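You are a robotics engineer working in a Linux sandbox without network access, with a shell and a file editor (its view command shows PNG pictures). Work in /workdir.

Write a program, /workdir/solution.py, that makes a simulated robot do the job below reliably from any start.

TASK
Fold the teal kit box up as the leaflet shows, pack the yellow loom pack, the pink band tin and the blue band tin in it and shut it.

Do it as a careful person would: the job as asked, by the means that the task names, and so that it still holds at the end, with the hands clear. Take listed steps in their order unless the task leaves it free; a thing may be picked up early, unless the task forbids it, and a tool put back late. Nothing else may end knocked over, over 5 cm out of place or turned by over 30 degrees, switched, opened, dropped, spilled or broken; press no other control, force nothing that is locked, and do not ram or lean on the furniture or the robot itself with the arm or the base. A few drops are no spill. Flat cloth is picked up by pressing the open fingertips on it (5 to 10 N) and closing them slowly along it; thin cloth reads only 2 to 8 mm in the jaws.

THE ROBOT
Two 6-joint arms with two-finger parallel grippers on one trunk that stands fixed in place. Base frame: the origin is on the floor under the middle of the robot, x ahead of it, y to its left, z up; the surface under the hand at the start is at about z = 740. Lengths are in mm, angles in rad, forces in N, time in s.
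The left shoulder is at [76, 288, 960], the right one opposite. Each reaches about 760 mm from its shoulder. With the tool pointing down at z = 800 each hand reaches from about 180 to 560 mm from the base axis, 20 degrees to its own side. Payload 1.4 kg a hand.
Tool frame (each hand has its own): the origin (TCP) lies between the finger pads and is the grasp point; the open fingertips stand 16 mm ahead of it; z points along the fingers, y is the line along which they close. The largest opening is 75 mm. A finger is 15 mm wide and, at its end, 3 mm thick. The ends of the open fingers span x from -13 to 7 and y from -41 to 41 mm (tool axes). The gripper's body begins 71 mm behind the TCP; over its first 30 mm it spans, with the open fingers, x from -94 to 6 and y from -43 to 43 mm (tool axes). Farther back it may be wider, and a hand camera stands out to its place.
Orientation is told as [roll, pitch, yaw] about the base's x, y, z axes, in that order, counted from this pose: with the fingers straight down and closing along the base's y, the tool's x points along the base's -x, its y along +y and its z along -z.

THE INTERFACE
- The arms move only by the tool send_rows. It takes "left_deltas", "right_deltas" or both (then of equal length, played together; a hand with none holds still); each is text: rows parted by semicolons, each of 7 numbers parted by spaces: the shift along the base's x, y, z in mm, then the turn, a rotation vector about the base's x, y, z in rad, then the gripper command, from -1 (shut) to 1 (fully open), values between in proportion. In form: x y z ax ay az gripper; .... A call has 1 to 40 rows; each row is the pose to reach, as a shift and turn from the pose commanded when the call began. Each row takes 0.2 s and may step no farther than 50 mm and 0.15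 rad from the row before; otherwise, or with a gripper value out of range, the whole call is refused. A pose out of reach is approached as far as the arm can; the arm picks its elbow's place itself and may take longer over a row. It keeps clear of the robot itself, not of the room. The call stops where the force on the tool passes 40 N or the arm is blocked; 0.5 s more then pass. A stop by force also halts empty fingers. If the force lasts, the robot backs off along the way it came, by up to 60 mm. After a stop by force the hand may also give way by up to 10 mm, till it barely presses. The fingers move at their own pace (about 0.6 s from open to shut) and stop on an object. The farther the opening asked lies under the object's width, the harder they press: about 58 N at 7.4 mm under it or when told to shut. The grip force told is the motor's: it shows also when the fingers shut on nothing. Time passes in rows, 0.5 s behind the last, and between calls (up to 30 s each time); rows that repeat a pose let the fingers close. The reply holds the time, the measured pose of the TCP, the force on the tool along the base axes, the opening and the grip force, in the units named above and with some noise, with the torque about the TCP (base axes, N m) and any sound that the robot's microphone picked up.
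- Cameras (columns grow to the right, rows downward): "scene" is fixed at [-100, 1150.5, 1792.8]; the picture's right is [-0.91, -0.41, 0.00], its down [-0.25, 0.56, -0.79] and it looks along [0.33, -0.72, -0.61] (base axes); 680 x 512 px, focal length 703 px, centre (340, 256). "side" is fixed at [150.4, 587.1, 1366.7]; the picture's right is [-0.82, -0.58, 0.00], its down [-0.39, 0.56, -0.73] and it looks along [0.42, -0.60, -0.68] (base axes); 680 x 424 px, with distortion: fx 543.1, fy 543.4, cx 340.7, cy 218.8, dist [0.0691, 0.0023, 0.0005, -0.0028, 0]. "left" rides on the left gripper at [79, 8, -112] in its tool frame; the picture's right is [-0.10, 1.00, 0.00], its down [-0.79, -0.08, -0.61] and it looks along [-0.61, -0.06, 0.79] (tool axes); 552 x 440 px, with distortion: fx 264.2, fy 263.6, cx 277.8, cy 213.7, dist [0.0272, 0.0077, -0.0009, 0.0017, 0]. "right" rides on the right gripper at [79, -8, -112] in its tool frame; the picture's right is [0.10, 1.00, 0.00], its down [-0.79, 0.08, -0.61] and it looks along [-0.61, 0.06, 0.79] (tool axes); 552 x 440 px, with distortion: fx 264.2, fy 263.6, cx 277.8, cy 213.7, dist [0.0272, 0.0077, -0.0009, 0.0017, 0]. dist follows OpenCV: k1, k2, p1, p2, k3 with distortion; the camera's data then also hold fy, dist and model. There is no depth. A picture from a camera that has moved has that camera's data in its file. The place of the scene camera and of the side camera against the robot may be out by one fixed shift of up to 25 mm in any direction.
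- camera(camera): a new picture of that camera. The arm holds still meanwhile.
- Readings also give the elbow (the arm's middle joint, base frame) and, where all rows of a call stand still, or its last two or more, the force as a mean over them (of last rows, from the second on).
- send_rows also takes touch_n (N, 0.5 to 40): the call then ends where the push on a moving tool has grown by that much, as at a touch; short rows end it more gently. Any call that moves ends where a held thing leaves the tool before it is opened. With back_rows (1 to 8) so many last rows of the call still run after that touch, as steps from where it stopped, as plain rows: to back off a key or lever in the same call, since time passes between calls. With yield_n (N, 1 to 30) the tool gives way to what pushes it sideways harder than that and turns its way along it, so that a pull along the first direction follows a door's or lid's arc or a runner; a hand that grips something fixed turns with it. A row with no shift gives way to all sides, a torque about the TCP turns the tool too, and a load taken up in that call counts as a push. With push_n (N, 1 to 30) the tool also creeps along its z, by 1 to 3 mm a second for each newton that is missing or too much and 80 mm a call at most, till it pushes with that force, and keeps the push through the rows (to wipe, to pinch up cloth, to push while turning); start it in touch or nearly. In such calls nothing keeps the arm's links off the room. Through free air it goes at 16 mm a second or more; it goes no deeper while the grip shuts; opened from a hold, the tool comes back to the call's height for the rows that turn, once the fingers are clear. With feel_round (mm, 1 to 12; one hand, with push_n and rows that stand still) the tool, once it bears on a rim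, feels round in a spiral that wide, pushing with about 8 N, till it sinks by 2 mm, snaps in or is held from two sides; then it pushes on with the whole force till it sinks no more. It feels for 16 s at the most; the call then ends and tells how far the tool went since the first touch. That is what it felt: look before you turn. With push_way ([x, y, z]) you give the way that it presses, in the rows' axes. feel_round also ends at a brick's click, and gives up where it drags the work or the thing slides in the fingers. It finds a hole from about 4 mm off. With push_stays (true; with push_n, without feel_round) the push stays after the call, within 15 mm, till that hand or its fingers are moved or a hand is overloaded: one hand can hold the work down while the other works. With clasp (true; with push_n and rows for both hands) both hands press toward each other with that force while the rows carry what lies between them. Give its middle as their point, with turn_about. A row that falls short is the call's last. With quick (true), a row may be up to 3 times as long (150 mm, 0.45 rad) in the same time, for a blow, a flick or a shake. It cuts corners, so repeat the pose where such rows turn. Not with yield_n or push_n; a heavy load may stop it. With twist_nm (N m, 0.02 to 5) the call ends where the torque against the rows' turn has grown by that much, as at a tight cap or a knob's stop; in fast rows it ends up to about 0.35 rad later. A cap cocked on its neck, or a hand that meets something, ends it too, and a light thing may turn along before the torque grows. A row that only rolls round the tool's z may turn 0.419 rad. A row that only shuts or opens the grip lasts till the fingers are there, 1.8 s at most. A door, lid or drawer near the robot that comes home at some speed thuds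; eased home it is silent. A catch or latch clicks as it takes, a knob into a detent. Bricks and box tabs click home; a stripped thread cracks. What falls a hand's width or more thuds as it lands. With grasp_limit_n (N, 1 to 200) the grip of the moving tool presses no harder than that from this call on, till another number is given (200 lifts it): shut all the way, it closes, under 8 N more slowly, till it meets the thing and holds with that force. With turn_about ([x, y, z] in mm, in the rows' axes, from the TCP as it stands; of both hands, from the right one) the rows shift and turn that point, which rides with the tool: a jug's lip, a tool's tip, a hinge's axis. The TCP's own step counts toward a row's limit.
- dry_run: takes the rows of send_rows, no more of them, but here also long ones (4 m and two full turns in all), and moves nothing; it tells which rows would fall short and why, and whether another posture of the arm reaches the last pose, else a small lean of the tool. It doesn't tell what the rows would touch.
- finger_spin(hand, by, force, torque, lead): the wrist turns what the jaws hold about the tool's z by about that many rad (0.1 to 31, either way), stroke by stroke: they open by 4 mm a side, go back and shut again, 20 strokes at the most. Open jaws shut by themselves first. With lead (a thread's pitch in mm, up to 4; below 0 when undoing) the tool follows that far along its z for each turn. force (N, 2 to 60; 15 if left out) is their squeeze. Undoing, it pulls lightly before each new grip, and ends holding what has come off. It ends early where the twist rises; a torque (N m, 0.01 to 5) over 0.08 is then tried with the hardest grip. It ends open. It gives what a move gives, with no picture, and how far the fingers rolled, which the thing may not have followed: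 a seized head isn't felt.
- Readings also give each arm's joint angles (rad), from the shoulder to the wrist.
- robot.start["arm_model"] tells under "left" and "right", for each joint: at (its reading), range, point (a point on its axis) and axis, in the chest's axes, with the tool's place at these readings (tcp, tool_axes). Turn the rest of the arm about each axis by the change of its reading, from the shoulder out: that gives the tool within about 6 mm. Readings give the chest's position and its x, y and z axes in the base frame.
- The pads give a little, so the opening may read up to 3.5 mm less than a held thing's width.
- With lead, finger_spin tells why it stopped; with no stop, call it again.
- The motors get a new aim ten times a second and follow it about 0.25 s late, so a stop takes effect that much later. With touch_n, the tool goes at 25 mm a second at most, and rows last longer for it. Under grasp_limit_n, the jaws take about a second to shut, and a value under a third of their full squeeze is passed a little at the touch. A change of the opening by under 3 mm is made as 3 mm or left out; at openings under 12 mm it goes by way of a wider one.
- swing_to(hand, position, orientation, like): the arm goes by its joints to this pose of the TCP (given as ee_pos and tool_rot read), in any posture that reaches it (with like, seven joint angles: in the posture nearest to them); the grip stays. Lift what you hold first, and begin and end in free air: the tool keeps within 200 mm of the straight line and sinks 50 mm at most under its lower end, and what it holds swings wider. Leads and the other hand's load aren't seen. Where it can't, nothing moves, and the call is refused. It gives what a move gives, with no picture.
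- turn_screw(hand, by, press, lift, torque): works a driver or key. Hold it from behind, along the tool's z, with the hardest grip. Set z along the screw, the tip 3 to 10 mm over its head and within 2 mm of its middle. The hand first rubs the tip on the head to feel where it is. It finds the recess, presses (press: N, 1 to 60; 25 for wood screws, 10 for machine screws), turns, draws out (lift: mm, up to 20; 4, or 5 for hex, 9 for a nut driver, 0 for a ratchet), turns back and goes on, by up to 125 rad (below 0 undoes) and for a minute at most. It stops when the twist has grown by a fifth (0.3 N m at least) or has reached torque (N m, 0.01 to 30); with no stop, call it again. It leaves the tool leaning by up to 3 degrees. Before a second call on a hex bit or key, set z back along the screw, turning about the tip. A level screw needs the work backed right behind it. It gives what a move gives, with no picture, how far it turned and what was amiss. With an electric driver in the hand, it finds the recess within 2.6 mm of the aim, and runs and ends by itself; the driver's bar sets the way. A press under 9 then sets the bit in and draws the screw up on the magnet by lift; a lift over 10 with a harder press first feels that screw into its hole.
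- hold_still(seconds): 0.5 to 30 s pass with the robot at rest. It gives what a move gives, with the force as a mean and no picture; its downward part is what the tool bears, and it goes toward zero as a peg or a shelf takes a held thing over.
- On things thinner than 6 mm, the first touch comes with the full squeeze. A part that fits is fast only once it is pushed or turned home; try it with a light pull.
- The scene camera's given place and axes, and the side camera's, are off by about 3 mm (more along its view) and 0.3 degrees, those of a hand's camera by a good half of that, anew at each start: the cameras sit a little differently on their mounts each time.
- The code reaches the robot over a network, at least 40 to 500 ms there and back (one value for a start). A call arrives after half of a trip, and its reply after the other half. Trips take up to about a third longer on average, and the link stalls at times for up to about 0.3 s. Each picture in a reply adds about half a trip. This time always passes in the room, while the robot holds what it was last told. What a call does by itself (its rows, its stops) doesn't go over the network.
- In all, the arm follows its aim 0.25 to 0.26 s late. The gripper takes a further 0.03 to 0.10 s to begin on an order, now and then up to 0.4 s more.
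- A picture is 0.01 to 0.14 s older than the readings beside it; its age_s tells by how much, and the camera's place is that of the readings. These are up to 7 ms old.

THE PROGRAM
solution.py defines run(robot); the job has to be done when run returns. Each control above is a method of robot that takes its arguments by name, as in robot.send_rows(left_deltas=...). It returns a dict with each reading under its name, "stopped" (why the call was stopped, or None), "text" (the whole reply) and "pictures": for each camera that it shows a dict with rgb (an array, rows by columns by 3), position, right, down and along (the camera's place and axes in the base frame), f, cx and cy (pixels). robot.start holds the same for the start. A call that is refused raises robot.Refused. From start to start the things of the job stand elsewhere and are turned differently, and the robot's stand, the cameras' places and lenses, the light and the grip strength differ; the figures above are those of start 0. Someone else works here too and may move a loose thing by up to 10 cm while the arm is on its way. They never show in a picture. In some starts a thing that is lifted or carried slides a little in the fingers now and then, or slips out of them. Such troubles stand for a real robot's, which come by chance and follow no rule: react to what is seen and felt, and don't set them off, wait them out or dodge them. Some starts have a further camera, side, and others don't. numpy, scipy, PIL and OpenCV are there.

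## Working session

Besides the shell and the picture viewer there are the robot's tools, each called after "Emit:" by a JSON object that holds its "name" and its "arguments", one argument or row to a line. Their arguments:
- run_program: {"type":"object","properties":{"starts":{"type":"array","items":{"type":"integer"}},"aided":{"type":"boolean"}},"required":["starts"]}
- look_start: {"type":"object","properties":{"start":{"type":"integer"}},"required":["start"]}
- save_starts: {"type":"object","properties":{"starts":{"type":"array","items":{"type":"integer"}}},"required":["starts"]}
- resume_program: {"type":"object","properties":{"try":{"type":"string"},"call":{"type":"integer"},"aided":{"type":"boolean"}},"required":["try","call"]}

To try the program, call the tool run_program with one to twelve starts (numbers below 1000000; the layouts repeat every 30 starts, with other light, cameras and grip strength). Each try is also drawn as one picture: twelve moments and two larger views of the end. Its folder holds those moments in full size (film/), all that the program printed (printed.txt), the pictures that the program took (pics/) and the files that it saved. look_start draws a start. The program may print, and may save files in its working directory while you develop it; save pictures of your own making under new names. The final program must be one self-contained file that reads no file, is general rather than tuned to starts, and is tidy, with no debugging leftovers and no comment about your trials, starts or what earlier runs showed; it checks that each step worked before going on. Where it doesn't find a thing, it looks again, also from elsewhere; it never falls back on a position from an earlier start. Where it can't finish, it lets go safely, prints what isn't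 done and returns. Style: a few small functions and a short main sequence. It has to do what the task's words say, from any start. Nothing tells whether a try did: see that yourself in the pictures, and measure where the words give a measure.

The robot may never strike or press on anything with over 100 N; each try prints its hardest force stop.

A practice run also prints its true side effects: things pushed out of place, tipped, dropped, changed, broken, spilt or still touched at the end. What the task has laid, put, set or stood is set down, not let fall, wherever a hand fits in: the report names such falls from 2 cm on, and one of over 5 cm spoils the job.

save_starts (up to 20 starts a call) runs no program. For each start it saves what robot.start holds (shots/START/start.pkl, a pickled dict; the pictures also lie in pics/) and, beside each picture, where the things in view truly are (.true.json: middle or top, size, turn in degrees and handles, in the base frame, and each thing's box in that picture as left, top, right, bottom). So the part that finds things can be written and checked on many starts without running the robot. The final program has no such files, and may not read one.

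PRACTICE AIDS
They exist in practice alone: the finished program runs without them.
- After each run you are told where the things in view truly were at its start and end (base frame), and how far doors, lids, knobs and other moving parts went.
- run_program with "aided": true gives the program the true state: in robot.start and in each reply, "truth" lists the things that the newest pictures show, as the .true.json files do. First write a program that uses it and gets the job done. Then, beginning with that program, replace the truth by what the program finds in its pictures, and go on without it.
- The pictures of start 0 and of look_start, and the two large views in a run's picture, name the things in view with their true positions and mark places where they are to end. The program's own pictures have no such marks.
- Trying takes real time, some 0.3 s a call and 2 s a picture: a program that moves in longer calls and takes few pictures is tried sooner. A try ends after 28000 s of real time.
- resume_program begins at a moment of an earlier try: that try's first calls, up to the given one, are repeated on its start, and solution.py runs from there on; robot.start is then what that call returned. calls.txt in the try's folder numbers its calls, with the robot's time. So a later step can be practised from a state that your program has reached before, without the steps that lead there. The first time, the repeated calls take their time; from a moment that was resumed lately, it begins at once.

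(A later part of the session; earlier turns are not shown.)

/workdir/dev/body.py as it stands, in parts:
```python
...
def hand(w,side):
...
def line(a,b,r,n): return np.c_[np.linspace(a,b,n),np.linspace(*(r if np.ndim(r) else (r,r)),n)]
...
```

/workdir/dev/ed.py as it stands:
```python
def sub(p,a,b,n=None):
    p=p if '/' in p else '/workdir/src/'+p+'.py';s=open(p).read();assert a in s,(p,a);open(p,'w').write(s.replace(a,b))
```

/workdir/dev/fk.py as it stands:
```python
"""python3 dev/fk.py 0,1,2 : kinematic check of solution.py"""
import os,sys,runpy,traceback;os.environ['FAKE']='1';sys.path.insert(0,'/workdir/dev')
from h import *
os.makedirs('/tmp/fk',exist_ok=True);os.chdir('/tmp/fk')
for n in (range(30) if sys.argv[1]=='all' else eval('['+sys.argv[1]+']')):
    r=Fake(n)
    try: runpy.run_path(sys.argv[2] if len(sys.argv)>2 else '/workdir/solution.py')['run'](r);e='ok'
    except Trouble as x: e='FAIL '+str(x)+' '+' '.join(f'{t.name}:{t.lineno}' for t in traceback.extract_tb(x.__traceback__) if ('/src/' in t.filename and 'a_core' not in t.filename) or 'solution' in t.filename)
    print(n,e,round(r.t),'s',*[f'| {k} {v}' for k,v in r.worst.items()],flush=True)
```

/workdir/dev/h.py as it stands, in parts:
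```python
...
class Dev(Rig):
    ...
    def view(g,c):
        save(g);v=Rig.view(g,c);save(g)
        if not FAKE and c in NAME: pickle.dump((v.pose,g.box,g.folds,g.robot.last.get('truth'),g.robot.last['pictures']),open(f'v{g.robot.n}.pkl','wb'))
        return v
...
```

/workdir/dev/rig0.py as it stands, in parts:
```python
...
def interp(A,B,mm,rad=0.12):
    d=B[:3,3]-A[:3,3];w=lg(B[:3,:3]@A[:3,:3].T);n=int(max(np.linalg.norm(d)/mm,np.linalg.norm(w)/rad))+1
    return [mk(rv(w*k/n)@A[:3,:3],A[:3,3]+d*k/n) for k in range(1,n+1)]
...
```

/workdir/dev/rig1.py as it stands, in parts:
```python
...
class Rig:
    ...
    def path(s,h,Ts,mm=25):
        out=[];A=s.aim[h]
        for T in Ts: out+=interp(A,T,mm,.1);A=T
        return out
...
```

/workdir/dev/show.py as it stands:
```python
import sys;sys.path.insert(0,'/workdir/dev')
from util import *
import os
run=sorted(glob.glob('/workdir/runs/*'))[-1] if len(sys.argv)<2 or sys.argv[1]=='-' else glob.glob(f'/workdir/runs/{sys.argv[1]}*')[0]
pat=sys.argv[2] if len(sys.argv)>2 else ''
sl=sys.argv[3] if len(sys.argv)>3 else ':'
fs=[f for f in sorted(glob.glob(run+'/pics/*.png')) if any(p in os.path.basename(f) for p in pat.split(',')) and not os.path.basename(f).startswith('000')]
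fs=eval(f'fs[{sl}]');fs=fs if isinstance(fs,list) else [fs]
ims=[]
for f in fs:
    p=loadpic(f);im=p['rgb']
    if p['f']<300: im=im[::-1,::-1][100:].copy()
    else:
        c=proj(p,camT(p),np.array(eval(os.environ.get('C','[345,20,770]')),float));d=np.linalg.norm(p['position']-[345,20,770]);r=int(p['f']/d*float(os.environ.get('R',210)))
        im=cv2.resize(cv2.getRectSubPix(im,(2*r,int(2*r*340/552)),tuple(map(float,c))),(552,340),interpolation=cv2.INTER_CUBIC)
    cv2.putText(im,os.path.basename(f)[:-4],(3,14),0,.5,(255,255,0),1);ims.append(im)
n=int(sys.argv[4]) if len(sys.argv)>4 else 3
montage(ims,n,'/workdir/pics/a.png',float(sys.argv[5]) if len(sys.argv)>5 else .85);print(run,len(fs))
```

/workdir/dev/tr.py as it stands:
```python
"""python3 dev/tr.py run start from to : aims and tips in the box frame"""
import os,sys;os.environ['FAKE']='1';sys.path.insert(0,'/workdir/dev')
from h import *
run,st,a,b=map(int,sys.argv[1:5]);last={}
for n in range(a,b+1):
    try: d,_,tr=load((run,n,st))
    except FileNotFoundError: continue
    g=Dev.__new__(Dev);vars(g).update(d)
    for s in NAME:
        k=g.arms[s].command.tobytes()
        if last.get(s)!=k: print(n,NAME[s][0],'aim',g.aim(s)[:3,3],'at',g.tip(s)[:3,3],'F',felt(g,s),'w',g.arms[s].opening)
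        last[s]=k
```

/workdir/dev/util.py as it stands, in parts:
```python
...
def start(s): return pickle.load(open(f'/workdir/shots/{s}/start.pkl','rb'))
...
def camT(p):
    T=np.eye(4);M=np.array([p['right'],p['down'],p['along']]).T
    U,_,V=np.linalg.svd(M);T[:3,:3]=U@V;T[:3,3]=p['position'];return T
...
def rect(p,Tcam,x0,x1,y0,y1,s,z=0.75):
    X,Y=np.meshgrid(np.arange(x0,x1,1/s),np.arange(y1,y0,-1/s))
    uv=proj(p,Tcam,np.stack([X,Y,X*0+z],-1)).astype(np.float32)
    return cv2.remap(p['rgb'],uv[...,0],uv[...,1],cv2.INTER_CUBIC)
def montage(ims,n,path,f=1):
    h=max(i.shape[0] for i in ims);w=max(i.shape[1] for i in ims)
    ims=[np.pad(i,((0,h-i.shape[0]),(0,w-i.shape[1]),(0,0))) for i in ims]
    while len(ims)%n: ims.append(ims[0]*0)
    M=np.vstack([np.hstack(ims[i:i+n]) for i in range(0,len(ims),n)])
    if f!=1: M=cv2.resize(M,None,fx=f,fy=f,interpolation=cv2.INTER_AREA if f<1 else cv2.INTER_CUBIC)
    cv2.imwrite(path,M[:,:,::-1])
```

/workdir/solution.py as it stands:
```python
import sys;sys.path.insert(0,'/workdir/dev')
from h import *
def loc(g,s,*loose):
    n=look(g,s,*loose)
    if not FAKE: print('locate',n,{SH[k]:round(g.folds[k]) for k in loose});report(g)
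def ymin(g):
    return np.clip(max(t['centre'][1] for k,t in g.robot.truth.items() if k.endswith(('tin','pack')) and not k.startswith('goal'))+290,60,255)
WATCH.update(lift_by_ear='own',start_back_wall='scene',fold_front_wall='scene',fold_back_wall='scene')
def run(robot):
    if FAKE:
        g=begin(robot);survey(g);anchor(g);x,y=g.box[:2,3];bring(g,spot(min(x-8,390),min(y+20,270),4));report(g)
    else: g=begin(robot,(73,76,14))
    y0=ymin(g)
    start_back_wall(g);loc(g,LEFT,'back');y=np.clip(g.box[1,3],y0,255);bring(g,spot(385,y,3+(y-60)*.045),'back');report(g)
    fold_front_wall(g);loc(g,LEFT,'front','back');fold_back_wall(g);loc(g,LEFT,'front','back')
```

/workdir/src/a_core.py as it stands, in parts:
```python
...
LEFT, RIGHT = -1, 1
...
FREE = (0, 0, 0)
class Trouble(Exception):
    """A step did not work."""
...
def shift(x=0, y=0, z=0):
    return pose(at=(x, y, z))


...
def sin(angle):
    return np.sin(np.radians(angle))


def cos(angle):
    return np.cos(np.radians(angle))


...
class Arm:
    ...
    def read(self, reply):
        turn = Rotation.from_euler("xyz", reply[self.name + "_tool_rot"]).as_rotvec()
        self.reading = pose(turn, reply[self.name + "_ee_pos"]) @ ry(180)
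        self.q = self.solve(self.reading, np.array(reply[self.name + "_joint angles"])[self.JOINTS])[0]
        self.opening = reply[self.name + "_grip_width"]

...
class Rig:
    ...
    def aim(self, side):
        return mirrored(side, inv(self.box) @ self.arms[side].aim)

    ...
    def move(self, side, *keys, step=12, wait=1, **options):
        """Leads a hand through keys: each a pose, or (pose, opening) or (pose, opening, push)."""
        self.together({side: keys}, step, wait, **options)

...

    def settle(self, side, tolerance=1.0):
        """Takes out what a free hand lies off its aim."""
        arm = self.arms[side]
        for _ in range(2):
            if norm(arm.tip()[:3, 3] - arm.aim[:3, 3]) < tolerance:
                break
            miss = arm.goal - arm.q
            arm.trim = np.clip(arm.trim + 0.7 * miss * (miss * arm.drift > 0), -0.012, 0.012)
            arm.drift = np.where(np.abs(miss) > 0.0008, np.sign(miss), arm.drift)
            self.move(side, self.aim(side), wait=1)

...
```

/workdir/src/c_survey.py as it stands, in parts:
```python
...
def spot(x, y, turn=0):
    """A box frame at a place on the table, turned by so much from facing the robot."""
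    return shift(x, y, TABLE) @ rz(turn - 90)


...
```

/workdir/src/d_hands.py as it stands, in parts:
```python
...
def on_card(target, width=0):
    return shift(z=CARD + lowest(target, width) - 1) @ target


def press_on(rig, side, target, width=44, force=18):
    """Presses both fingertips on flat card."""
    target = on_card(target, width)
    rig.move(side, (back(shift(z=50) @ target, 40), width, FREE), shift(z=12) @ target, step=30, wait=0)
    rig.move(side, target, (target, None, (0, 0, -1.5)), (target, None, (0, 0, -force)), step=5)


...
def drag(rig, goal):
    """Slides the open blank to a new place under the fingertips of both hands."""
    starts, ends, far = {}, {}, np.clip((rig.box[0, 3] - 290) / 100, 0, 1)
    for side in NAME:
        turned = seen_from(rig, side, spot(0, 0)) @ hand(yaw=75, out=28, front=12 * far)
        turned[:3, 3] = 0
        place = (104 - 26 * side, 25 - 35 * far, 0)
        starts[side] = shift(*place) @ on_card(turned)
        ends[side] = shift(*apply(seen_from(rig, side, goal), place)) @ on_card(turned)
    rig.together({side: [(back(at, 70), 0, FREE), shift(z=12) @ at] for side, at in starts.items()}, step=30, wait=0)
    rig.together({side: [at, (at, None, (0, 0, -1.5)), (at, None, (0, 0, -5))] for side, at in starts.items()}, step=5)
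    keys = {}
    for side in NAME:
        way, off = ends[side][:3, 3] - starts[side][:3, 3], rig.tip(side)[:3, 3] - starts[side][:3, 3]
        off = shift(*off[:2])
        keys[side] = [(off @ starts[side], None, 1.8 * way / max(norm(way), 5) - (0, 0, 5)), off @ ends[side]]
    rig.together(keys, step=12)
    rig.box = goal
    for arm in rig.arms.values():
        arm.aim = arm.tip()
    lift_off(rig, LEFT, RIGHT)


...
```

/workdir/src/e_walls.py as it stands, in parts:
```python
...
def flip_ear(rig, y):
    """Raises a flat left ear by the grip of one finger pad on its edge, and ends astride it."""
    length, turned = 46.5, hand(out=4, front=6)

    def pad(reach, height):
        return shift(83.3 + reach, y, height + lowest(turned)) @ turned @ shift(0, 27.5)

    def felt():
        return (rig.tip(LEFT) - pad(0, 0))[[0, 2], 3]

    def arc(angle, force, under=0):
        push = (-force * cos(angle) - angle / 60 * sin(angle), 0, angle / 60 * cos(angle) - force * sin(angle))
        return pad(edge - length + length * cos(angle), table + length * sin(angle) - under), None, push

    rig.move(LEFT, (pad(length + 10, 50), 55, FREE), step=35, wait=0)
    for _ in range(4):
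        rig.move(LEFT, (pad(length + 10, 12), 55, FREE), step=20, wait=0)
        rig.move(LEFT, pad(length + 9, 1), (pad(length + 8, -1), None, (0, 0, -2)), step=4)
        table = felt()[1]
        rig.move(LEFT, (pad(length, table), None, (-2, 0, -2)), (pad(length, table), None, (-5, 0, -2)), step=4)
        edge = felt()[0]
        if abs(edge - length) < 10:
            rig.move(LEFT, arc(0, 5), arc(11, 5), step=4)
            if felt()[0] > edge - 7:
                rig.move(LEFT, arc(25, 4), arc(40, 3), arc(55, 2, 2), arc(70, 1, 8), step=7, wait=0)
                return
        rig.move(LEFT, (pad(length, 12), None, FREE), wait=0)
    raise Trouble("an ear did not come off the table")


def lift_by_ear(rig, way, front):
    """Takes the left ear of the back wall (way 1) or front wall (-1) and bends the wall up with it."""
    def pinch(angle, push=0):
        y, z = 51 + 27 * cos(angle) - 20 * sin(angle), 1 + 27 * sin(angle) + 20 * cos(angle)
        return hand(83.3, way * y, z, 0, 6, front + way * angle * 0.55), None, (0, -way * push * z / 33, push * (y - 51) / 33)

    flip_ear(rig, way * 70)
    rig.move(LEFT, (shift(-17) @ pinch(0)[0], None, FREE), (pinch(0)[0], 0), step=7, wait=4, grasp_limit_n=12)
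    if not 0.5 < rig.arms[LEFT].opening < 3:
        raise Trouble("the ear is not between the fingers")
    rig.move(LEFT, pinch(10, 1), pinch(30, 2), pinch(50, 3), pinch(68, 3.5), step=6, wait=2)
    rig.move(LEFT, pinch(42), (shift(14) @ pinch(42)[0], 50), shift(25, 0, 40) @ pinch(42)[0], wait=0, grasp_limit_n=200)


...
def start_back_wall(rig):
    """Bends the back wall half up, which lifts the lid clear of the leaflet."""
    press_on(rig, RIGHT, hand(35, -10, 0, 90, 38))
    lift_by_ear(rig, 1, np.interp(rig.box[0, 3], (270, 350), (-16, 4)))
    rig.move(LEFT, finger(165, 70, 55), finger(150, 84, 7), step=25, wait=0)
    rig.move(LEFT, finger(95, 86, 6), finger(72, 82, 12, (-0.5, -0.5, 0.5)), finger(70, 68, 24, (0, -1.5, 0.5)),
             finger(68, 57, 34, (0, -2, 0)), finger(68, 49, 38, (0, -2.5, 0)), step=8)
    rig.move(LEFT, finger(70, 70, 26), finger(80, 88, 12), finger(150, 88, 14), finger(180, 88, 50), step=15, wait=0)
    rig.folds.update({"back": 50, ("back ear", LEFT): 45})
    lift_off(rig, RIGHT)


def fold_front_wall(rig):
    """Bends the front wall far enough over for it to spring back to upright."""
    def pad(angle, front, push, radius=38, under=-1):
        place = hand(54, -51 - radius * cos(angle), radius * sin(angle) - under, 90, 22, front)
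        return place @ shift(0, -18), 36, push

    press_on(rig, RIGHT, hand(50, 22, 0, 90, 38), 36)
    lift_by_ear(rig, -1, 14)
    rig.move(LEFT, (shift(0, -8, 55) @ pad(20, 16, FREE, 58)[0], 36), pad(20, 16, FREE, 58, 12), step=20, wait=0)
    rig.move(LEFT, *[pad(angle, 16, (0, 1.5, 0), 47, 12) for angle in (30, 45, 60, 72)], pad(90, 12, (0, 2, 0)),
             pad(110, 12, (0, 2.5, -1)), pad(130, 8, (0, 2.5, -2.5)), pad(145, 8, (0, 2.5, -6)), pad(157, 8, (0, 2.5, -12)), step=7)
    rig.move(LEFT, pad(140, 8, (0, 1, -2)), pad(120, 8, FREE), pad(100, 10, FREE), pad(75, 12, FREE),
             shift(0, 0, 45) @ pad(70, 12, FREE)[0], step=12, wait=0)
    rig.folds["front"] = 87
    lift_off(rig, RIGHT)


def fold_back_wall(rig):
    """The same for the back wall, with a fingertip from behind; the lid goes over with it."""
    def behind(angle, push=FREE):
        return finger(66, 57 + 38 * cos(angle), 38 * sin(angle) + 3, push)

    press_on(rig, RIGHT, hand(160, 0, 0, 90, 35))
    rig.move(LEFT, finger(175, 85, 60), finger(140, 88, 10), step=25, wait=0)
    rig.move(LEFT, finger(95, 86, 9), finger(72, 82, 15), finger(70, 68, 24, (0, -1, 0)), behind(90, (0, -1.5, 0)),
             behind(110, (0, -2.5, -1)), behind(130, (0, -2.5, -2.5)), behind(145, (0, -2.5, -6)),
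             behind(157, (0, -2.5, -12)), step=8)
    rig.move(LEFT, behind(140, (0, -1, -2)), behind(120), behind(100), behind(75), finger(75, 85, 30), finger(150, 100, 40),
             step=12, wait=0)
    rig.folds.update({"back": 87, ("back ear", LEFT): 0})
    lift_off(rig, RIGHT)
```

```bash
cd /workdir && python3 - <<'E'
import sys;sys.path.insert(0,'/workdir/dev')
from ed import sub
sub('d_hands','place = (104 - 26 * side, 25 - 35 * far, 0)','place = (112 - side * np.interp(rig.box[1, 3], (90, 170), (30, 0)), 25 - 35 * far, 0)')
sub('d_hands','''def press_on(rig, side, target, width=44, force=18):
    """Presses both fingertips on flat card."""
    target = on_card(target, width)
''','''def press_on(rig, side, x, y, width=44, force=18):
    """Presses both fingertips on flat card, with the hand leaning out of the other's way."""
    target = on_card(shift(x, y) @ rz(np.interp(rig.box[1, 3], (110, 230), (0, -25))) @ hand(yaw=90, out=38), width)
''')
sub('e_walls','hand(35, -10, 0, 90, 38)','35, -10')
sub('e_walls','hand(50, 22, 0, 90, 38)','50, 26')
sub('e_walls','hand(160, 0, 0, 90, 35)','160, 0')
sub('e_walls','lift_by_ear(rig, -1, 14)','lift_by_ear(rig, -1, 10)')
sub('/workdir/solution.py','+290,60,255','+272,80,240')
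sub('/workdir/solution.py','y=np.clip(g.box[1,3],y0,255)','y=y0')
sub('/workdir/solution.py','spot(385,y,3+(y-60)*.045)','spot(388,y,3+(y-60)*.04)')
E
python3 dev/fk.py all 2>&1 | cut -c1-360
```

```text
0 ok 184 s
1 ok 185 s
2 ok 185 s | lift_by_ear:45l beam21
3 ok 184 s
4 ok 184 s
5 ok 184 s
6 ok 185 s
7 ok 186 s
8 ok 184 s
9 ok 184 s
10 ok 186 s | press_on:17r beam19 | press_on:18r beam21 | flip_ear:19l beam21 | flip_ear:21l beam21 | flip_ear:22l beam21 | flip_ear:24l beam21 | flip_ear:27l beam21 | flip_ear:29l beam21 | lift_by_ear:42l beam21 | lift_by_ear:45l beam18 | lift_by_ear:46l beam21 | start_back_wall:58l beam21 | start_back_wall:59l beam21 | start_back_wall:61l beam21 | lift_off
11 ok 183 s
12 ok 183 s
13 ok 186 s | press_on:17r beam29 | press_on:18r beam30 | flip_ear:19l beam30 | flip_ear:21l beam30 | flip_ear:22l beam30 | flip_ear:24l beam30 | flip_ear:27l beam30 | flip_ear:29l beam30 | lift_by_ear:42l beam30 | lift_by_ear:45l beam24 | lift_by_ear:46l beam30 | start_back_wall:58l beam30 | start_back_wall:59l beam30 | start_back_wall:61l beam30 | lift_off
14 ok 185 s
15 ok 184 s
16 ok 184 s
17 ok 183 s
18 ok 185 s
19 ok 185 s
20 ok 185 s
21 ok 184 s
22 ok 185 s
23 ok 184 s
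24 ok 172 s
25 ok 186 s
26 ok 185 s
27 ok 183 s
28 ok 184 s
29 ok 184 s
```

```bash
cd /workdir && python3 - <<'E'
import sys;sys.path.insert(0,'/workdir/dev')
from ed import sub
sub('d_hands','np.interp(rig.box[1, 3], (110, 230), (0, -25))','np.interp(rig.box[:2, 3].sum(), (500, 620), (0, -25))')
sub('e_walls','(270, 350), (-16, 4)','(270, 360), (-20, 4)')
E
python3 dev/fk.py 2,10,13,7,14,21,6,9,22 2>&1 | cut -c1-360
```

```text
2 ok 185 s | lift_by_ear:45l beam28
10 ok 186 s | lift_by_ear:45l beam26
13 ok 186 s | lift_by_ear:45l beam31
7 ok 186 s
14 ok 185 s
21 ok 184 s
6 ok 185 s
9 ok 184 s
22 ok 185 s
```

Emit:
{"name": "resume_program", "arguments": {
  "try": "073_start14",
  "call": 76,
  "aided": true
}}

```text
start 14: the program crashed; ended at 102 s after 19 calls; force stops 0; side effects: kit box is still touched; picture: runs/075_start14/film.png
truly, at the start (base frame, mm): teal kit box middle [350.0, 238.0, 741.0], turned -121.0 degrees; yellow loom pack middle [446.0, -214.0, 758.0], turned -146.0 degrees; teal kit box inside top [354.0, 236.0, 742.0], turned -121.0 degrees; pink band tin middle [362.0, -90.0, 757.0], turned -146.0 degrees; blue band tin middle [404.0, -152.0, 757.0], turned -146.0 degrees; teal kit box right outer wall middle [294.0, 142.0, 741.0], turned to -0.0 degrees (shut 90.0, open 0.0); teal kit box right wall top middle [280.0, 119.0, 741.0], turned to -0.0 degrees (shut 90.0, open 0.0); teal kit box right inner wall middle [266.0, 96.0, 741.0], turned to -0.0 degrees (shut 90.0, open 0.0); teal kit box right back ear middle [361.0, 109.0, 741.0], turned to 0.0 degrees (shut 90.0, open 0.0); teal kit box right front ear middle [233.0, 185.0, 741.0], turned to -0.0 degrees (shut 90.0, open 0.0); teal kit box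 back wall middle [416.0, 199.0, 741.0], turned to -0.0 degrees (shut 90.0, open 0.0); teal kit box front wall middle [285.0, 276.0, 741.0], turned to 0.0 degrees (shut 90.0, open 0.0); teal kit box right lid wing middle [433.0, 78.0, 741.0], turned to 0.0 degrees (shut 90.0, open 0.0); teal kit box lid middle [480.0, 161.0, 741.0], turned to -0.0 degrees (shut 90.0, open 0.0); teal kit box left outer wall middle [407.0, 333.0, 741.0], turned to -0.0 degrees (shut 90.0, open 0.0); teal kit box left back ear middle [468.0, 291.0, 741.0], turned to 0.0 degrees (shut 90.0, open 0.0)
truly, at the end (base frame, mm): teal kit box middle [343.0, 261.0, 741.0], turned -90.0 degrees; yellow loom pack middle [446.0, -214.0, 758.0], turned -146.0 degrees; teal kit box inside top [347.0, 261.0, 742.0], turned -90.0 degrees; pink band tin middle [362.0, -90.0, 757.0], turned -146.0 degrees; blue band tin middle [404.0, -152.0, 757.0], turned -146.0 degrees; teal kit box left back ear middle [418.0, 365.0, 744.0], turned to 7.4 degrees (shut 90.0, open 0.0); teal kit box right outer wall middle [342.0, 150.0, 741.0], turned to 0.0 degrees (shut 90.0, open 0.0); teal kit box front wall middle [267.0, 261.0, 741.0], turned to 0.0 degrees (shut 90.0, open 0.0); teal kit box left lid wing middle [496.0, 356.0, 741.0], turned to 0.0 degrees (shut 90.0, open 0.0); teal kit box right front ear middle [268.0, 156.0, 741.0], turned to 0.0 degrees (shut 90.0, open 0.0); teal kit box back wall middle [419.0, 260.0, 741.0], turned to -0.0 degrees (shut 90.0, open 0.0); teal kit box left outer wall middle [343.0, 372.0, 741.0], turned to -0.0 degrees (shut 90.0, open 0.0); teal kit box right wall top middle [342.0, 122.0, 741.0], turned to 0.1 degrees (shut 90.0, open 0.0); teal kit box left wall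 top middle [343.0, 399.0, 741.0], turned to 0.1 degrees (shut 90.0, open 0.0); teal kit box right back ear middle [416.0, 155.0, 741.0], turned to 0.0 degrees (shut 90.0, open 0.0); teal kit box lid middle [494.0, 260.0, 741.0], turned to 0.0 degrees (shut 90.0, open 0.0)
truly, parts that move: teal kit box right outer wall turns from 90 (shut) to 0 (open) degrees: -0 at the start, -0 to -0 on the way, 0 at the end; teal kit box right wall top turns from 90 (shut) to 0 (open) degrees: -0 at the start, -0 to 0.1 on the way, 0.1 at the end; teal kit box right inner wall turns from 90 (shut) to 0 (open) degrees: -0 at the start, -0 to -0 on the way, -0 at the end; teal kit box right back ear turns from 90 (shut) to 0 (open) degrees: 0 at the start, 0 to 0 on the way, 0 at the end; teal kit box right front ear turns from 90 (shut) to 0 (open) degrees: -0 at the start, -0 to -0 on the way, 0 at the end; teal kit box back wall turns from 90 (shut) to 0 (open) degrees: -0 at the start, -0 to -0 on the way, -0 at the end; teal kit box front wall turns from 90 (shut) to 0 (open) degrees: 0 at the start, 0 to 0 on the way, 0 at the end; teal kit box right lid wing turns from 90 (shut) to 0 (open) degrees: 0 at the start, 0 to 0 on the way, 0 at the end
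[94] lift_by_ear:42 l aim [83.3 78.  21. ] at [83.3 76.9 21.2] F [ 0.1  0.4 -0.1] w 22.1
[95] box [-1.  1.  0.] 1 tilt 0 lbe=7
Traceback (most recent call last):
  File "solution.py", line 14, in run
    start_back_wall(g);loc(g,LEFT,'back');y=y0;bring(g,spot(388,y,3+(y-60)*.04),'back');report(g)
    ~~~~~~~~~~~~~~~^^^
  File "/workdir/src/e_walls.py", line 57, in start_back_wall
    lift_by_ear(rig, 1, np.interp(rig.box[0, 3], (270, 360), (-20, 4)))
    ~~~~~~~~~~~^^^^^^^^^^^^^^^^^^^^^^^^^^^^^^^^^^^^^^^^^^^^^^^^^^^^^^^^
  File "/workdir/src/e_walls.py", line 44, in lift_by_ear
    raise Trouble("the ear is not between the fingers")
lib.Trouble: the ear is not between the fingers
```

```bash
cd /workdir && python3 dev/tr.py 75 14 77 95; grep -v '^import\|^from' runs/070_start17/solution.py; cut -c1-170 runs/070_start17/printed.txt | head -14
```

```text
78 l aim [188.3  -1.4 130. ] at [186.9  -1.9 128.6] F [-0.1 -0.1  0.7] w 75.0
78 r aim [ 35.  -10.   16.2] at [33.4 -8.6 17.9] F [-0.4  0.3 -0.3] w 43.9
80 r aim [ 35.  -10.    4.2] at [ 36.4 -11.8   2.7] F [ -0.3   0.3 -12.4] w 43.9
82 l aim [112.4  70.   52.8] at [113.5  71.4  53.3] F [-0.1 -0.2 -0.2] w 55.0
84 l aim [112.4  70.   14.8] at [112.2  68.6  14.7] F [ 0. -0. -0.] w 55.0
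86 l aim [110.4  70.    1.8] at [110.1  69.1   3. ] F [ 0.   0.2 -2.8] w 55.0
88 l aim [102.4  70.    3. ] at [100.7  69.6   3.2] F [-4.9 -0.1 -2.2] w 55.4
90 l aim [99.9 70.  11.9] at [99.8 68.7  9. ] F [-4.9 -0.   0.9] w 55.4
92 l aim [70.1 70.  38.7] at [65.2 67.9 36.8] F [-0.7  0.2  0.5] w 55.0
94 l aim [83.3 78.  21. ] at [83.3 76.9 21.2] F [ 0.1  0.4 -0.1] w 22.1
def trial(g,f,out,front,w=55,step=4):
    R=hand(0,0,0,0,out,front);z0=lowest(R@shift(0,w/2)@shift(0,-w/2))
    z0=-min((R[:3,:3]@(x,y,0))[2] for x in(-5,6) for y in(0,-3))
    p=lambda u,z:shift(129.8+u,70,z+z0)@R@shift(0,w/2)
    g.move(LEFT,(p(10,12),w,FREE),p(8,4),step=25,wait=0)
    g.move(LEFT,(p(7,0),None,(0,0,-1.5)),(p(7,-1),None,(0,0,-2)),step=4)
    z=(g.tip(LEFT)@shift(0,-w/2))[2,3]-z0
    g.move(LEFT,(p(0,z),None,(-2,0,-2)),(p(0,z),None,(-f,0,-2)),step=4)
    e=(g.tip(LEFT)@shift(0,-w/2))[:3,3]-(129.8,70,z0);F=felt(g,LEFT)
    g.move(LEFT,(p(e[0],z),None,(-f,0,0)),(p(e[0]-.7,z+8),None,(-f,0,0)),step=step)
    e2=(g.tip(LEFT)@shift(0,-w/2))[:3,3]-(129.8,70,z0)
    g.view(LEFT);print(f,out,front,'z',round(z,1),'edge',e,F,'up',e2,felt(g,LEFT),'->',g.robot.A.get('lbe'),g.robot.A.get('bw'))
    g.move(LEFT,(p(0,z+8),None,FREE),p(10,z+10),wait=0)
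def run(robot):
    g=begin(robot);survey(g);anchor(g);report(g)
    press_on(g,RIGHT,hand(60,-5,0,90,40,0),50,20);say(g,RIGHT)
    g.move(LEFT,(hand(125,70,70,0,5,5),55),step=30,wait=0)
    for out,front in((3,8),(3,0),(8,0)):
        for f in(3,5,7): trial(g,f,out,front)
    see(g,'scene')
[35] box [0. 0. 0.] 0 tilt 0 
[37]  r aim [60.  -5.   5.4] at [ 66.6 -12.4  -0.2] F [ -0.6  -0.  -19. ] w 49.7
3 3 8 z 1.1 edge [-2.5 -2.3  1.4] [-2.5  0.6 -2.4] up [-3.  -1.9  7.9] [-2.9  0.3  0.7] -> 7.5 None
5 3 8 z 1.0 edge [-3.2 -2.3  1.6] [-4.4  0.6 -2.7] up [-3.9 -2.   8.8] [-4.9  0.3 -0.2] -> 8.5 None
7 3 8 z 1.2 edge [-4.   0.5  1.7] [-6.4  0.3 -2.2] up [-5.   1.1  8.8] [-6.9 -0.4  0.5] -> 8.4 None
3 3 0 z 1.6 edge [-2.8 -0.3  1.7] [-2.4  0.1 -2.2] up [-3.4 -0.2  9.1] [-2.8  0.1  0.2] -> 8.5 None
5 3 0 z 1.5 edge [-3.2 -2.3  1.6] [-4.2  0.4 -2.1] up [-4.3 -2.1  9.4] [-4.8  0.3 -0. ] -> 9.1 None
7 3 0 z 1.3 edge [-4.4 -1.4  1.8] [-6.1  0.4 -2.3] up [-5.5 -0.8  8.2] [-6.6  0.6  0.4] -> 7.6 None
3 8 0 z 1.3 edge [-3.3 -0.5  1.8] [-2.3  0.3 -2.3] up [-3.7 -0.1  8. ] [-2.7  0.2  0.2] -> 6.9 None
5 8 0 z 1.5 edge [-3.9 -0.2  1.7] [-4.1  0.  -1.9] up [-4.8  0.2  8.8] [-4.7 -0.   0.3] -> 8.3 None
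7 8 0 z 1.5 edge [-4.7 -0.3  1.9] [-6.1  0.2 -2. ] up [-5.8  0.1  8.8] [-6.8  0.1  0.4] -> 8.1 None
[93] box [0. 1. 0.] 0 tilt 0 
```

```bash
cd /workdir && python3 - <<'E'
import re
s=open('src/e_walls.py').read()
a=s.index('    def arc(angle');b=s.index('def lift_by_ear')
s=s[:a]+'''    def arc(angle, force, under=0):
        push = (-force * cos(angle) - angle / 60 * sin(angle), 0, angle / 60 * cos(angle) - force * sin(angle))
        return pad(length * cos(angle), table + length * sin(angle) - under), None, push

    rig.move(LEFT, (pad(length + 10, 50), 55, FREE), step=35, wait=0)
    for stroke in range(6):
        rig.move(LEFT, (pad(length + 10, 12), 55, FREE), step=20, wait=0)
        rig.move(LEFT, pad(length + 9, 1), (pad(length + 8, -1), None, (0, 0, -2)), step=4)
        table = felt()[1]
        rig.move(LEFT, (pad(length, table), None, (-2, 0, -2)), (pad(length, table), None, (-5, 0, -2)), step=4)
        # The first stroke only sets the edge off the table, so that the next takes it higher on the pad.
        rig.move(LEFT, arc(0, 5), arc(12, 5), arc(25, 4.5), *[arc(38, 4, 2)][:stroke], step=4)
        if stroke and norm(felt() - (0, table)) > length - 9:
            rig.move(LEFT, arc(55, 2, 4), arc(70, 1, 9), step=7, wait=0)
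            return
        rig.move(LEFT, (pad(length, 22), None, FREE), wait=0)
    raise Trouble("an ear did not come off the table")


'''+s[b:]
s=s.replace('step=7, wait=4, grasp_limit_n=12)','step=7, wait=0)\n    rig.grasp(LEFT, 12)').replace('(pinch(0)[0], 0), step=7','(pinch(0)[0], 8), step=7')
s=s.replace('''    rig.grasp(LEFT, 12)
    if not 0.5 < rig.arms[LEFT].opening < 3:''','''    if not 0.5 < rig.grasp(LEFT, 12) < 3:''')
open('src/e_walls.py','w').write(s)
s=open('src/a_core.py').read()
s=s.replace('''    def settle(''','''    def grasp(self, side, force=200):
        """Shuts the fingers with no more than that force; returns the opening."""
        self.move(side, (self.aim(side), 0), wait=3, grasp_limit_n=force)
        for _ in range(4):
            before = self.arms[side].opening
            self.move(side, self.aim(side), wait=0)
            if before - self.arms[side].opening < 0.5:
                break
        return self.arms[side].opening

    def settle(''')
open('src/a_core.py','w').write(s)
E
sed -i "s/WATCH.update(lift_by_ear/WATCH.update(flip_ear='',lift_by_ear/" solution.py; python3 dev/fk.py 14
```

```text
14 ok 204 s
```

Emit:
{"name": "resume_program", "arguments": {
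  "try": "073_start14",
  "call": 76,
  "aided": true
}}

```text
start 14: the program ran to its end; ended at 243 s after 150 calls; force stops 0; side effects: none; picture: runs/076_start14/film.png
truly, at the start (base frame, mm): teal kit box middle [350.0, 238.0, 741.0], turned -121.0 degrees; yellow loom pack middle [446.0, -214.0, 758.0], turned -146.0 degrees; teal kit box inside top [354.0, 236.0, 742.0], turned -121.0 degrees; pink band tin middle [362.0, -90.0, 757.0], turned -146.0 degrees; blue band tin middle [404.0, -152.0, 757.0], turned -146.0 degrees; teal kit box right outer wall middle [294.0, 142.0, 741.0], turned to -0.0 degrees (shut 90.0, open 0.0); teal kit box right wall top middle [280.0, 119.0, 741.0], turned to -0.0 degrees (shut 90.0, open 0.0); teal kit box right inner wall middle [266.0, 96.0, 741.0], turned to -0.0 degrees (shut 90.0, open 0.0); teal kit box right back ear middle [361.0, 109.0, 741.0], turned to 0.0 degrees (shut 90.0, open 0.0); teal kit box right front ear middle [233.0, 185.0, 741.0], turned to -0.0 degrees (shut 90.0, open 0.0); teal kit box back wall middle [416.0, 199.0, 741.0], turned to -0.0 degrees (shut 90.0, open 0.0); teal kit box front wall middle [285.0, 276.0, 741.0], turned to 0.0 degrees (shut 90.0, open 0.0); teal kit box right lid wing middle [433.0, 78.0, 741.0], turned to 0.0 degrees (shut 90.0, open 0.0); teal kit box lid middle [480.0, 161.0, 741.0], turned to -0.0 degrees (shut 90.0, open 0.0); teal kit box left outer wall middle [407.0, 333.0, 741.0], turned to -0.0 degrees (shut 90.0, open 0.0); teal kit box left back ear middle [468.0, 291.0, 741.0], turned to 0.0 degrees (shut 90.0, open 0.0)
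truly, at the end (base frame, mm): teal kit box middle [386.0, 198.0, 742.0], turned -85.0 degrees; yellow loom pack middle [446.0, -214.0, 758.0], turned -146.0 degrees; teal kit box inside top [390.0, 198.0, 743.0], turned -85.0 degrees; pink band tin middle [362.0, -90.0, 757.0], turned -146.0 degrees; blue band tin middle [404.0, -152.0, 757.0], turned -146.0 degrees; teal kit box right inner wall middle [400.0, 33.0, 742.0], turned to 0.3 degrees (shut 90.0, open 0.0); teal kit box right wall top middle [397.0, 60.0, 742.0], turned to -0.3 degrees (shut 90.0, open 0.0); teal kit box right outer wall middle [395.0, 87.0, 742.0], turned to 0.0 degrees (shut 90.0, open 0.0); teal kit box right back ear middle [468.0, 99.0, 746.0], turned to 1.4 degrees (shut 90.0, open 0.0); teal kit box right front ear middle [322.0, 87.0, 750.0], turned to 1.3 degrees (shut 90.0, open 0.0); teal kit box left inner wall middle [373.0, 362.0, 744.0], turned to 0.9 degrees (shut 90.0, open 0.0); teal kit box left wall top middle [375.0, 335.0, 743.0], turned to 1.0 degrees (shut 90.0, open 0.0); teal kit box right lid wing middle [545.0, 114.0, 758.0], turned to 0.0 degrees (shut 90.0, open 0.0); teal kit box left outer wall middle [377.0, 308.0, 742.0], turned to 0.8 degrees (shut 90.0, open 0.0); teal kit box left front ear middle [310.0, 291.0, 764.0], turned to 44.5 degrees (shut 90.0, open 0.0); teal kit box left back ear middle [449.0, 302.0, 760.0], turned to 45.3 degrees (shut 90.0, open 0.0)
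truly, parts that move: teal kit box right outer wall turns from 90 (shut) to 0 (open) degrees: -0 at the start, -0 to 1.4 on the way, 0 at the end; teal kit box right wall top turns from 90 (shut) to 0 (open) degrees: -0 at the start, -0.3 to 0.1 on the way, -0.3 at the end; teal kit box right inner wall turns from 90 (shut) to 0 (open) degrees: -0 at the start, -0 to 0.4 on the way, 0.3 at the end; teal kit box right back ear turns from 90 (shut) to 0 (open) degrees: 0 at the start, 0 to 1.4 on the way, 1.4 at the end; teal kit box right front ear turns from 90 (shut) to 0 (open) degrees: -0 at the start, -0 to 1.3 on the way, 1.3 at the end; teal kit box back wall turns from 90 (shut) to 0 (open) degrees: -0 at the start, -0 to 37.4 on the way, 13.9 at the end; teal kit box front wall turns from 90 (shut) to 0 (open) degrees: 0 at the start, 0 to 36.9 on the way, 16 at the end; teal kit box right lid wing turns from 90 (shut) to 0 (open) degrees: 0 at the start, 0 to 0 on the way, 0 at the end
l aim [102.4 -70.    2. ] at [101.7 -71.1   2. ] F [-4.8  0.1 -2. ] w 54.3
[167] flip_ear:26 l aim [ 98.  -70.   21.6] at [ 97.6 -71.5  20.7] F [-4.3  0.1 -0.5] w 54.1
[169] flip_ear:30 l aim [102.4 -70.   24.8] at [104.2 -70.3  24.6] F [-0.5  0.1 -0.1] w 53.8
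[171] flip_ear:21 l aim [112.4 -70.   14.8] at [112.9 -71.2  14. ] F [-0.1 -0.2  0.8] w 53.8
[173] flip_ear:22 l aim [110.4 -70.    1.8] at [111.3 -71.7   1.5] F [-0.1 -0.1 -1.9] w 53.8
[175] flip_ear:24 l aim [102.4 -70.    1.5] at [101.6 -71.9   1.3] F [-5.1  0.3 -1.9] w 54.1
[177] flip_ear:26 l aim [ 92.5 -70.   28.1] at [ 87.4 -71.   27.8] F [-2.4  0.1 -1. ] w 53.8
[179] flip_ear:28 l aim [ 71.8 -70.   36.2] at [ 67.  -70.8  36.3] F [-0.4  0.2 -0.1] w 53.8
[181] lift_by_ear:41 l aim [ 83.3 -78.   21. ] at [ 84.8 -78.5  21. ] F [-0.3  0.1 -0.4] w 8.7
[182] box [-0.  0.  0.] 1 tilt 0 bw=13 lfe=81
[184] lift_by_ear:42 l aim [ 83.3 -78.   21. ] at [ 85.6 -78.8  20.5] F [-0.5 -0.   0.1] w 1.6
[185] box [-0.  0.  0.] 1 tilt 0 bw=13 lfe=85
[187] lift_by_ear:42 l aim [ 83.3 -78.   21. ] at [ 85.6 -78.8  20.5] F [-0.5 -0.   0.1] w 1.6
[188] box [-0.  0.  0.] 1 tilt 0 bw=13 lfe=84
[190] lift_by_ear:44 l aim [ 83.3 -42.6  33.5] at [ 91.  -43.6  33.9] F [-1.9  3.  -1.1] w 1.6
[191] box [-0.  9.  0.] -4 tilt 0 bw=14 fw=37 lfe=84
[193] lift_by_ear:45 l aim [108.3 -57.7  73.9] at [109.8 -58.2  73.7] F [-0.5  0.2  0.2] w 50.6
[194] box [-0.  8.  0.] -4 tilt 0 bw=14 fw=16 lfe=45
[196] fold_front_wall:73 l aim [ 55.9 -88.2  12.4] at [ 55.3 -89.8  12.2] F [-0.3  0.4 -1.6] w 35.4
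[197] box [-0.  8.  0.] -4 tilt 0 bw=14 fw=16 lfe=45
[199] fold_front_wall:74 l aim [54.9  1.8 18.2] at [60.8 -9.1  5.3] F [ 0.4  0.2 -1.7] w 35.4
[200] box [-0.  8.  0.] -4 tilt 0 bw=14 fw=16 lbe=45 lfe=45
[202] fold_front_wall:76 l aim [ 55.4 -46.4  85.2] at [ 54.9 -47.   85. ] F [-0.1  0.1 -0.1] w 35.4
[203] box [-0.  8.  0.] -4 tilt 0 bw=14 fw=16 lfe=45
locate 50 {'fw': 80, 'bw': 37}
[208] box [  1. -20.   0.] -8 tilt 0 bw=14 fw=16 lfe=45
[214] fold_back_wall:88 l aim [140.  88.  10.] at [138.8  88.2  11.4] F [0.2 0.1 0.1] w 0.0
[215] box [  1. -20.   0.] -8 tilt 0 lbe=45
[217] fold_back_wall:89 l aim [66.  22.  17.8] at [79.5 19.1  0.3] F [-2.  -2.  -8.2] w 0.0
[218] box [  2. -39.   2.] -1 tilt 1 bw=14 lbe=60 lfe=45
[220] fold_back_wall:92 l aim [150. 100.  40.] at [148.9  97.5  36.9] F [ 0.5 -0.2  0.8] w 0.0
[221] box [  1. -28.   0.] -5 tilt 0 lbe=45
locate 45 {'fw': 80, 'bw': 86}
[226] box [ 28. -57.   1.] -18 tilt 1 lbe=45 lfe=44
```

```bash
cd /workdir && head -48 runs/076_start14/printed.txt | cut -c1-150; ls runs/076_start14/pics | tr '\n' ' '; C=[370,230,770] R=200 python3 dev/show.py - left 0:6 3 .8
```

```text
[82] flip_ear:19 l aim [112.4  70.   52.8] at [113.4  71.3  53.2] F [-0.1 -0.2 -0.1] w 55.0
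[84] flip_ear:21 l aim [112.4  70.   14.8] at [113.1  67.7  14.8] F [ 0.  -0.1 -0.1] w 55.0
[86] flip_ear:22 l aim [110.4  70.    1.8] at [110.5  69.3   3. ] F [-0.   0.1 -2.8] w 55.0
[88] flip_ear:24 l aim [102.4  70.    3. ] at [100.8  69.6   3.2] F [-4.8 -0.1 -2.1] w 55.2
[90] flip_ear:26 l aim [98.  70.  22.6] at [98.  69.6 18.8] F [-4.2 -0.1  0.8] w 55.2
[92] flip_ear:30 l aim [102.4  70.   24.8] at [103.6  68.9  24.3] F [-0.4  0.4  0.1] w 55.0
[94] flip_ear:21 l aim [112.4  70.   14.8] at [113.6  69.8  15.9] F [-0.3  0.2 -0.8] w 55.0
[96] flip_ear:22 l aim [110.4  70.    1.8] at [111.2  69.5   2.7] F [-0.2  0.2 -2.7] w 55.0
[98] flip_ear:24 l aim [102.4  70.    2.7] at [100.2  70.    3.5] F [-4.6  0.1 -2.5] w 55.4
[100] flip_ear:26 l aim [92.5 70.  29.4] at [88.5 69.6 27.6] F [-3.   0.  -0.9] w 55.2
[102] flip_ear:28 l aim [71.8 70.  37.4] at [67.  68.4 35.6] F [-0.7  0.1  0.5] w 55.0
[104] lift_by_ear:41 l aim [83.3 78.  21. ] at [83.8 76.8 21.4] F [-0.4  0.2 -0.3] w 8.7
[105] box [-1.  1.  0.] 1 tilt 0 lbe=84
[107] lift_by_ear:42 l aim [83.3 78.  21. ] at [85.2 77.3 21. ] F [-0.5  0.3 -0. ] w 1.6
[108] box [-1.  1.  0.] 1 tilt 0 lbe=84
[110] lift_by_ear:42 l aim [83.3 78.  21. ] at [85.2 77.3 21. ] F [-0.5  0.3 -0. ] w 1.6
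[111] box [-1.  1.  0.] 1 tilt 0 lbe=84
[113] lift_by_ear:44 l aim [83.3 42.6 33.5] at [93.1 39.3 31.7] F [-2.1 -2.2 -1.7] w 1.6
[114] box [ -3. -10.   0.] 7 tilt 0 bw=37 lbe=85
[116] lift_by_ear:45 l aim [108.3  57.7  73.9] at [107.6  56.7  73. ] F [-0.   0.   0.5] w 49.7
[117] box [-3. -9.  0.] 6 tilt 0 bw=12 lbe=45
[119] start_back_wall:57 l aim [150.  84.   7.] at [151.   85.    8.1] F [-0.4 -0.1 -0.3] w 0.0
[120] box [-3. -9.  0.] 6 tilt 0 bw=12 lbe=45
[122] start_back_wall:58 l aim [68. 49. 38.] at [89.2 59.3 18.1] F [-3.3 -4.4  3.8] w 0.0
[123] box [-1. -9.  0.] 5 tilt 0 bw=37 lbe=60 llw=-3
[125] start_back_wall:60 l aim [180.  88.  50.] at [179.9  86.2  49.1] F [ 0.1  0.3 -0.1] w 0.0
[126] box [-0. -5.  0.] 3 tilt 0 bw=14 lbe=45
locate 66 {'bw': 50}
[131] box [-23.   5.  11.] 2 tilt 13 bw=14
[153] box [-0.  0.  0.] 0 tilt 0 lbe=45
[159] flip_ear:19 l aim [112.4 -70.   52.8] at [111.9 -71.4  52.3] F [-0.1  0.1  0.4] w 56.6
[161] flip_ear:21 l aim [112.4 -70.   14.8] at [111.5 -70.7  14.3] F [0.  0.1 0.6] w 56.6
[163] flip_ear:22 l aim [110.4 -70.    1.8] at [110.5 -71.2   2. ] F [-0.2  0.2 -2.5] w 56.6
[165] flip_ear:24 l aim [102.4 -70.    2. ] at [101.7 -71.1   2. ] F [-4.8  0.1 -2. ] w 54.3
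[167] flip_ear:26 l aim [ 98.  -70.   21.6] at [ 97.6 -71.5  20.7] F [-4.3  0.1 -0.5] w 54.1
[169] flip_ear:30 l aim [102.4 -70.   24.8] at [104.2 -70.3  24.6] F [-0.5  0.1 -0.1] w 53.8
[171] flip_ear:21 l aim [112.4 -70.   14.8] at [112.9 -71.2  14. ] F [-0.1 -0.2  0.8] w 53.8
[173] flip_ear:22 l aim [110.4 -70.    1.8] at [111.3 -71.7   1.5] F [-0.1 -0.1 -1.9] w 53.8
[175] flip_ear:24 l aim [102.4 -70.    1.5] at [101.6 -71.9   1.3] F [-5.1  0.3 -1.9] w 54.1
[177] flip_ear:26 l aim [ 92.5 -70.   28.1] at [ 87.4 -71.   27.8] F [-2.4  0.1 -1. ] w 53.8
[179] flip_ear:28 l aim [ 71.8 -70.   36.2] at [ 67.  -70.8  36.3] F [-0.4  0.2 -0.1] w 53.8
[181] lift_by_ear:41 l aim [ 83.3 -78.   21. ] at [ 84.8 -78.5  21. ] F [-0.3  0.1 -0.4] w 8.7
[182] box [-0.  0.  0.] 1 tilt 0 bw=13 lfe=81
[184] lift_by_ear:42 l aim [ 83.3 -78.   21. ] at [ 85.6 -78.8  20.5] F [-0.5 -0.   0.1] w 1.6
[185] box [-0.  0.  0.] 1 tilt 0 bw=13 lfe=85
[187] lift_by_ear:42 l aim [ 83.3 -78.   21. ] at [ 85.6 -78.8  20.5] F [-0.5 -0.   0.1] w 1.6
[188] box [-0.  0.  0.] 1 tilt 0 bw=13 lfe=84
[190] lift_by_ear:44 l aim [ 83.3 -42.6  33.5] at [ 91.  -43.6  33.9] F [-1.9  3.  -1.1] w 1.6
091_left.json 091_left.png 124_left.json 124_left.png 127_left.json 127_left.png 131_left.json 131_left.png 134_left.json 134_left.png 138_left.json 138_left.png 141_scene.json 141_scene.png 144_scene.json 144_scene.png 147_scene.json 147_scene.png 152_left.json 152_left.png 165_left.json 165_left.png 177_left.json 177_left.png 209_left.json 209_left.png 212_left.json 212_left.png 215_left.json 215_left.png 218_left.json 218_left.png 222_left.json 222_left.png 225_scene.json 225_scene.png 228_scene.json 228_scene.png 231_scene.json 231_scene.png 236_left.json 236_left.png 244_scene.json 244_scene.png 247_scene.json 247_scene.png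 250_scene.json 250_scene.png 255_left.json 255_left.png /workdir/runs/076_start14 6
```

View /workdir/pics/a.png

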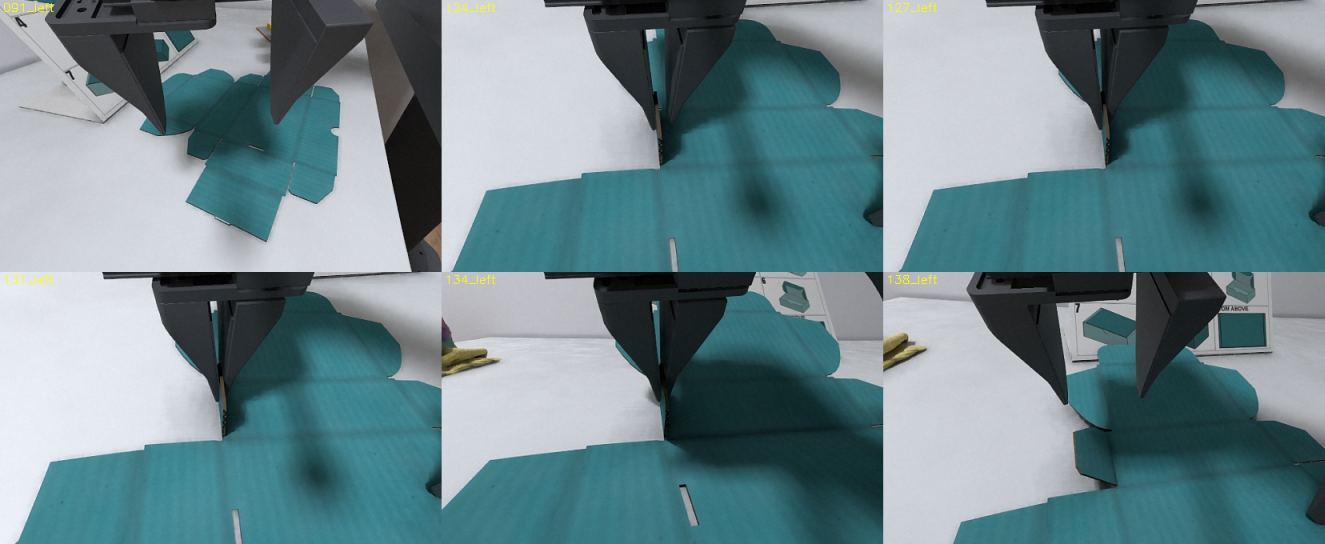

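```bash
cd /workdir && cat > /tmp/a.py <<'E'
import sys;sys.path.insert(0,'/workdir/dev')
from util import *
ims=[]
for n in(5,1,11,3,25,4,2,20,21,19):
    p=start(n)['pictures']['scene'];im=rect(p,camT(p),100,800,-450,520,.42,740)
    f=lambda x,y:(int((x-100)*.42),int((520-y)*.42))
    for x in(200,300,400,500,600): cv2.line(im,f(x,-450),f(x,520),(255,255,0),1)
    for y in(0,200): cv2.line(im,f(100,y),f(800,y),(255,0,0),1)
    cv2.putText(im,str(n),(3,14),0,.6,(255,0,255),2);ims.append(im)
montage(ims,5,'/workdir/pics/a.png')
E
python3 /tmp/a.py
```

```text
(no output)
```

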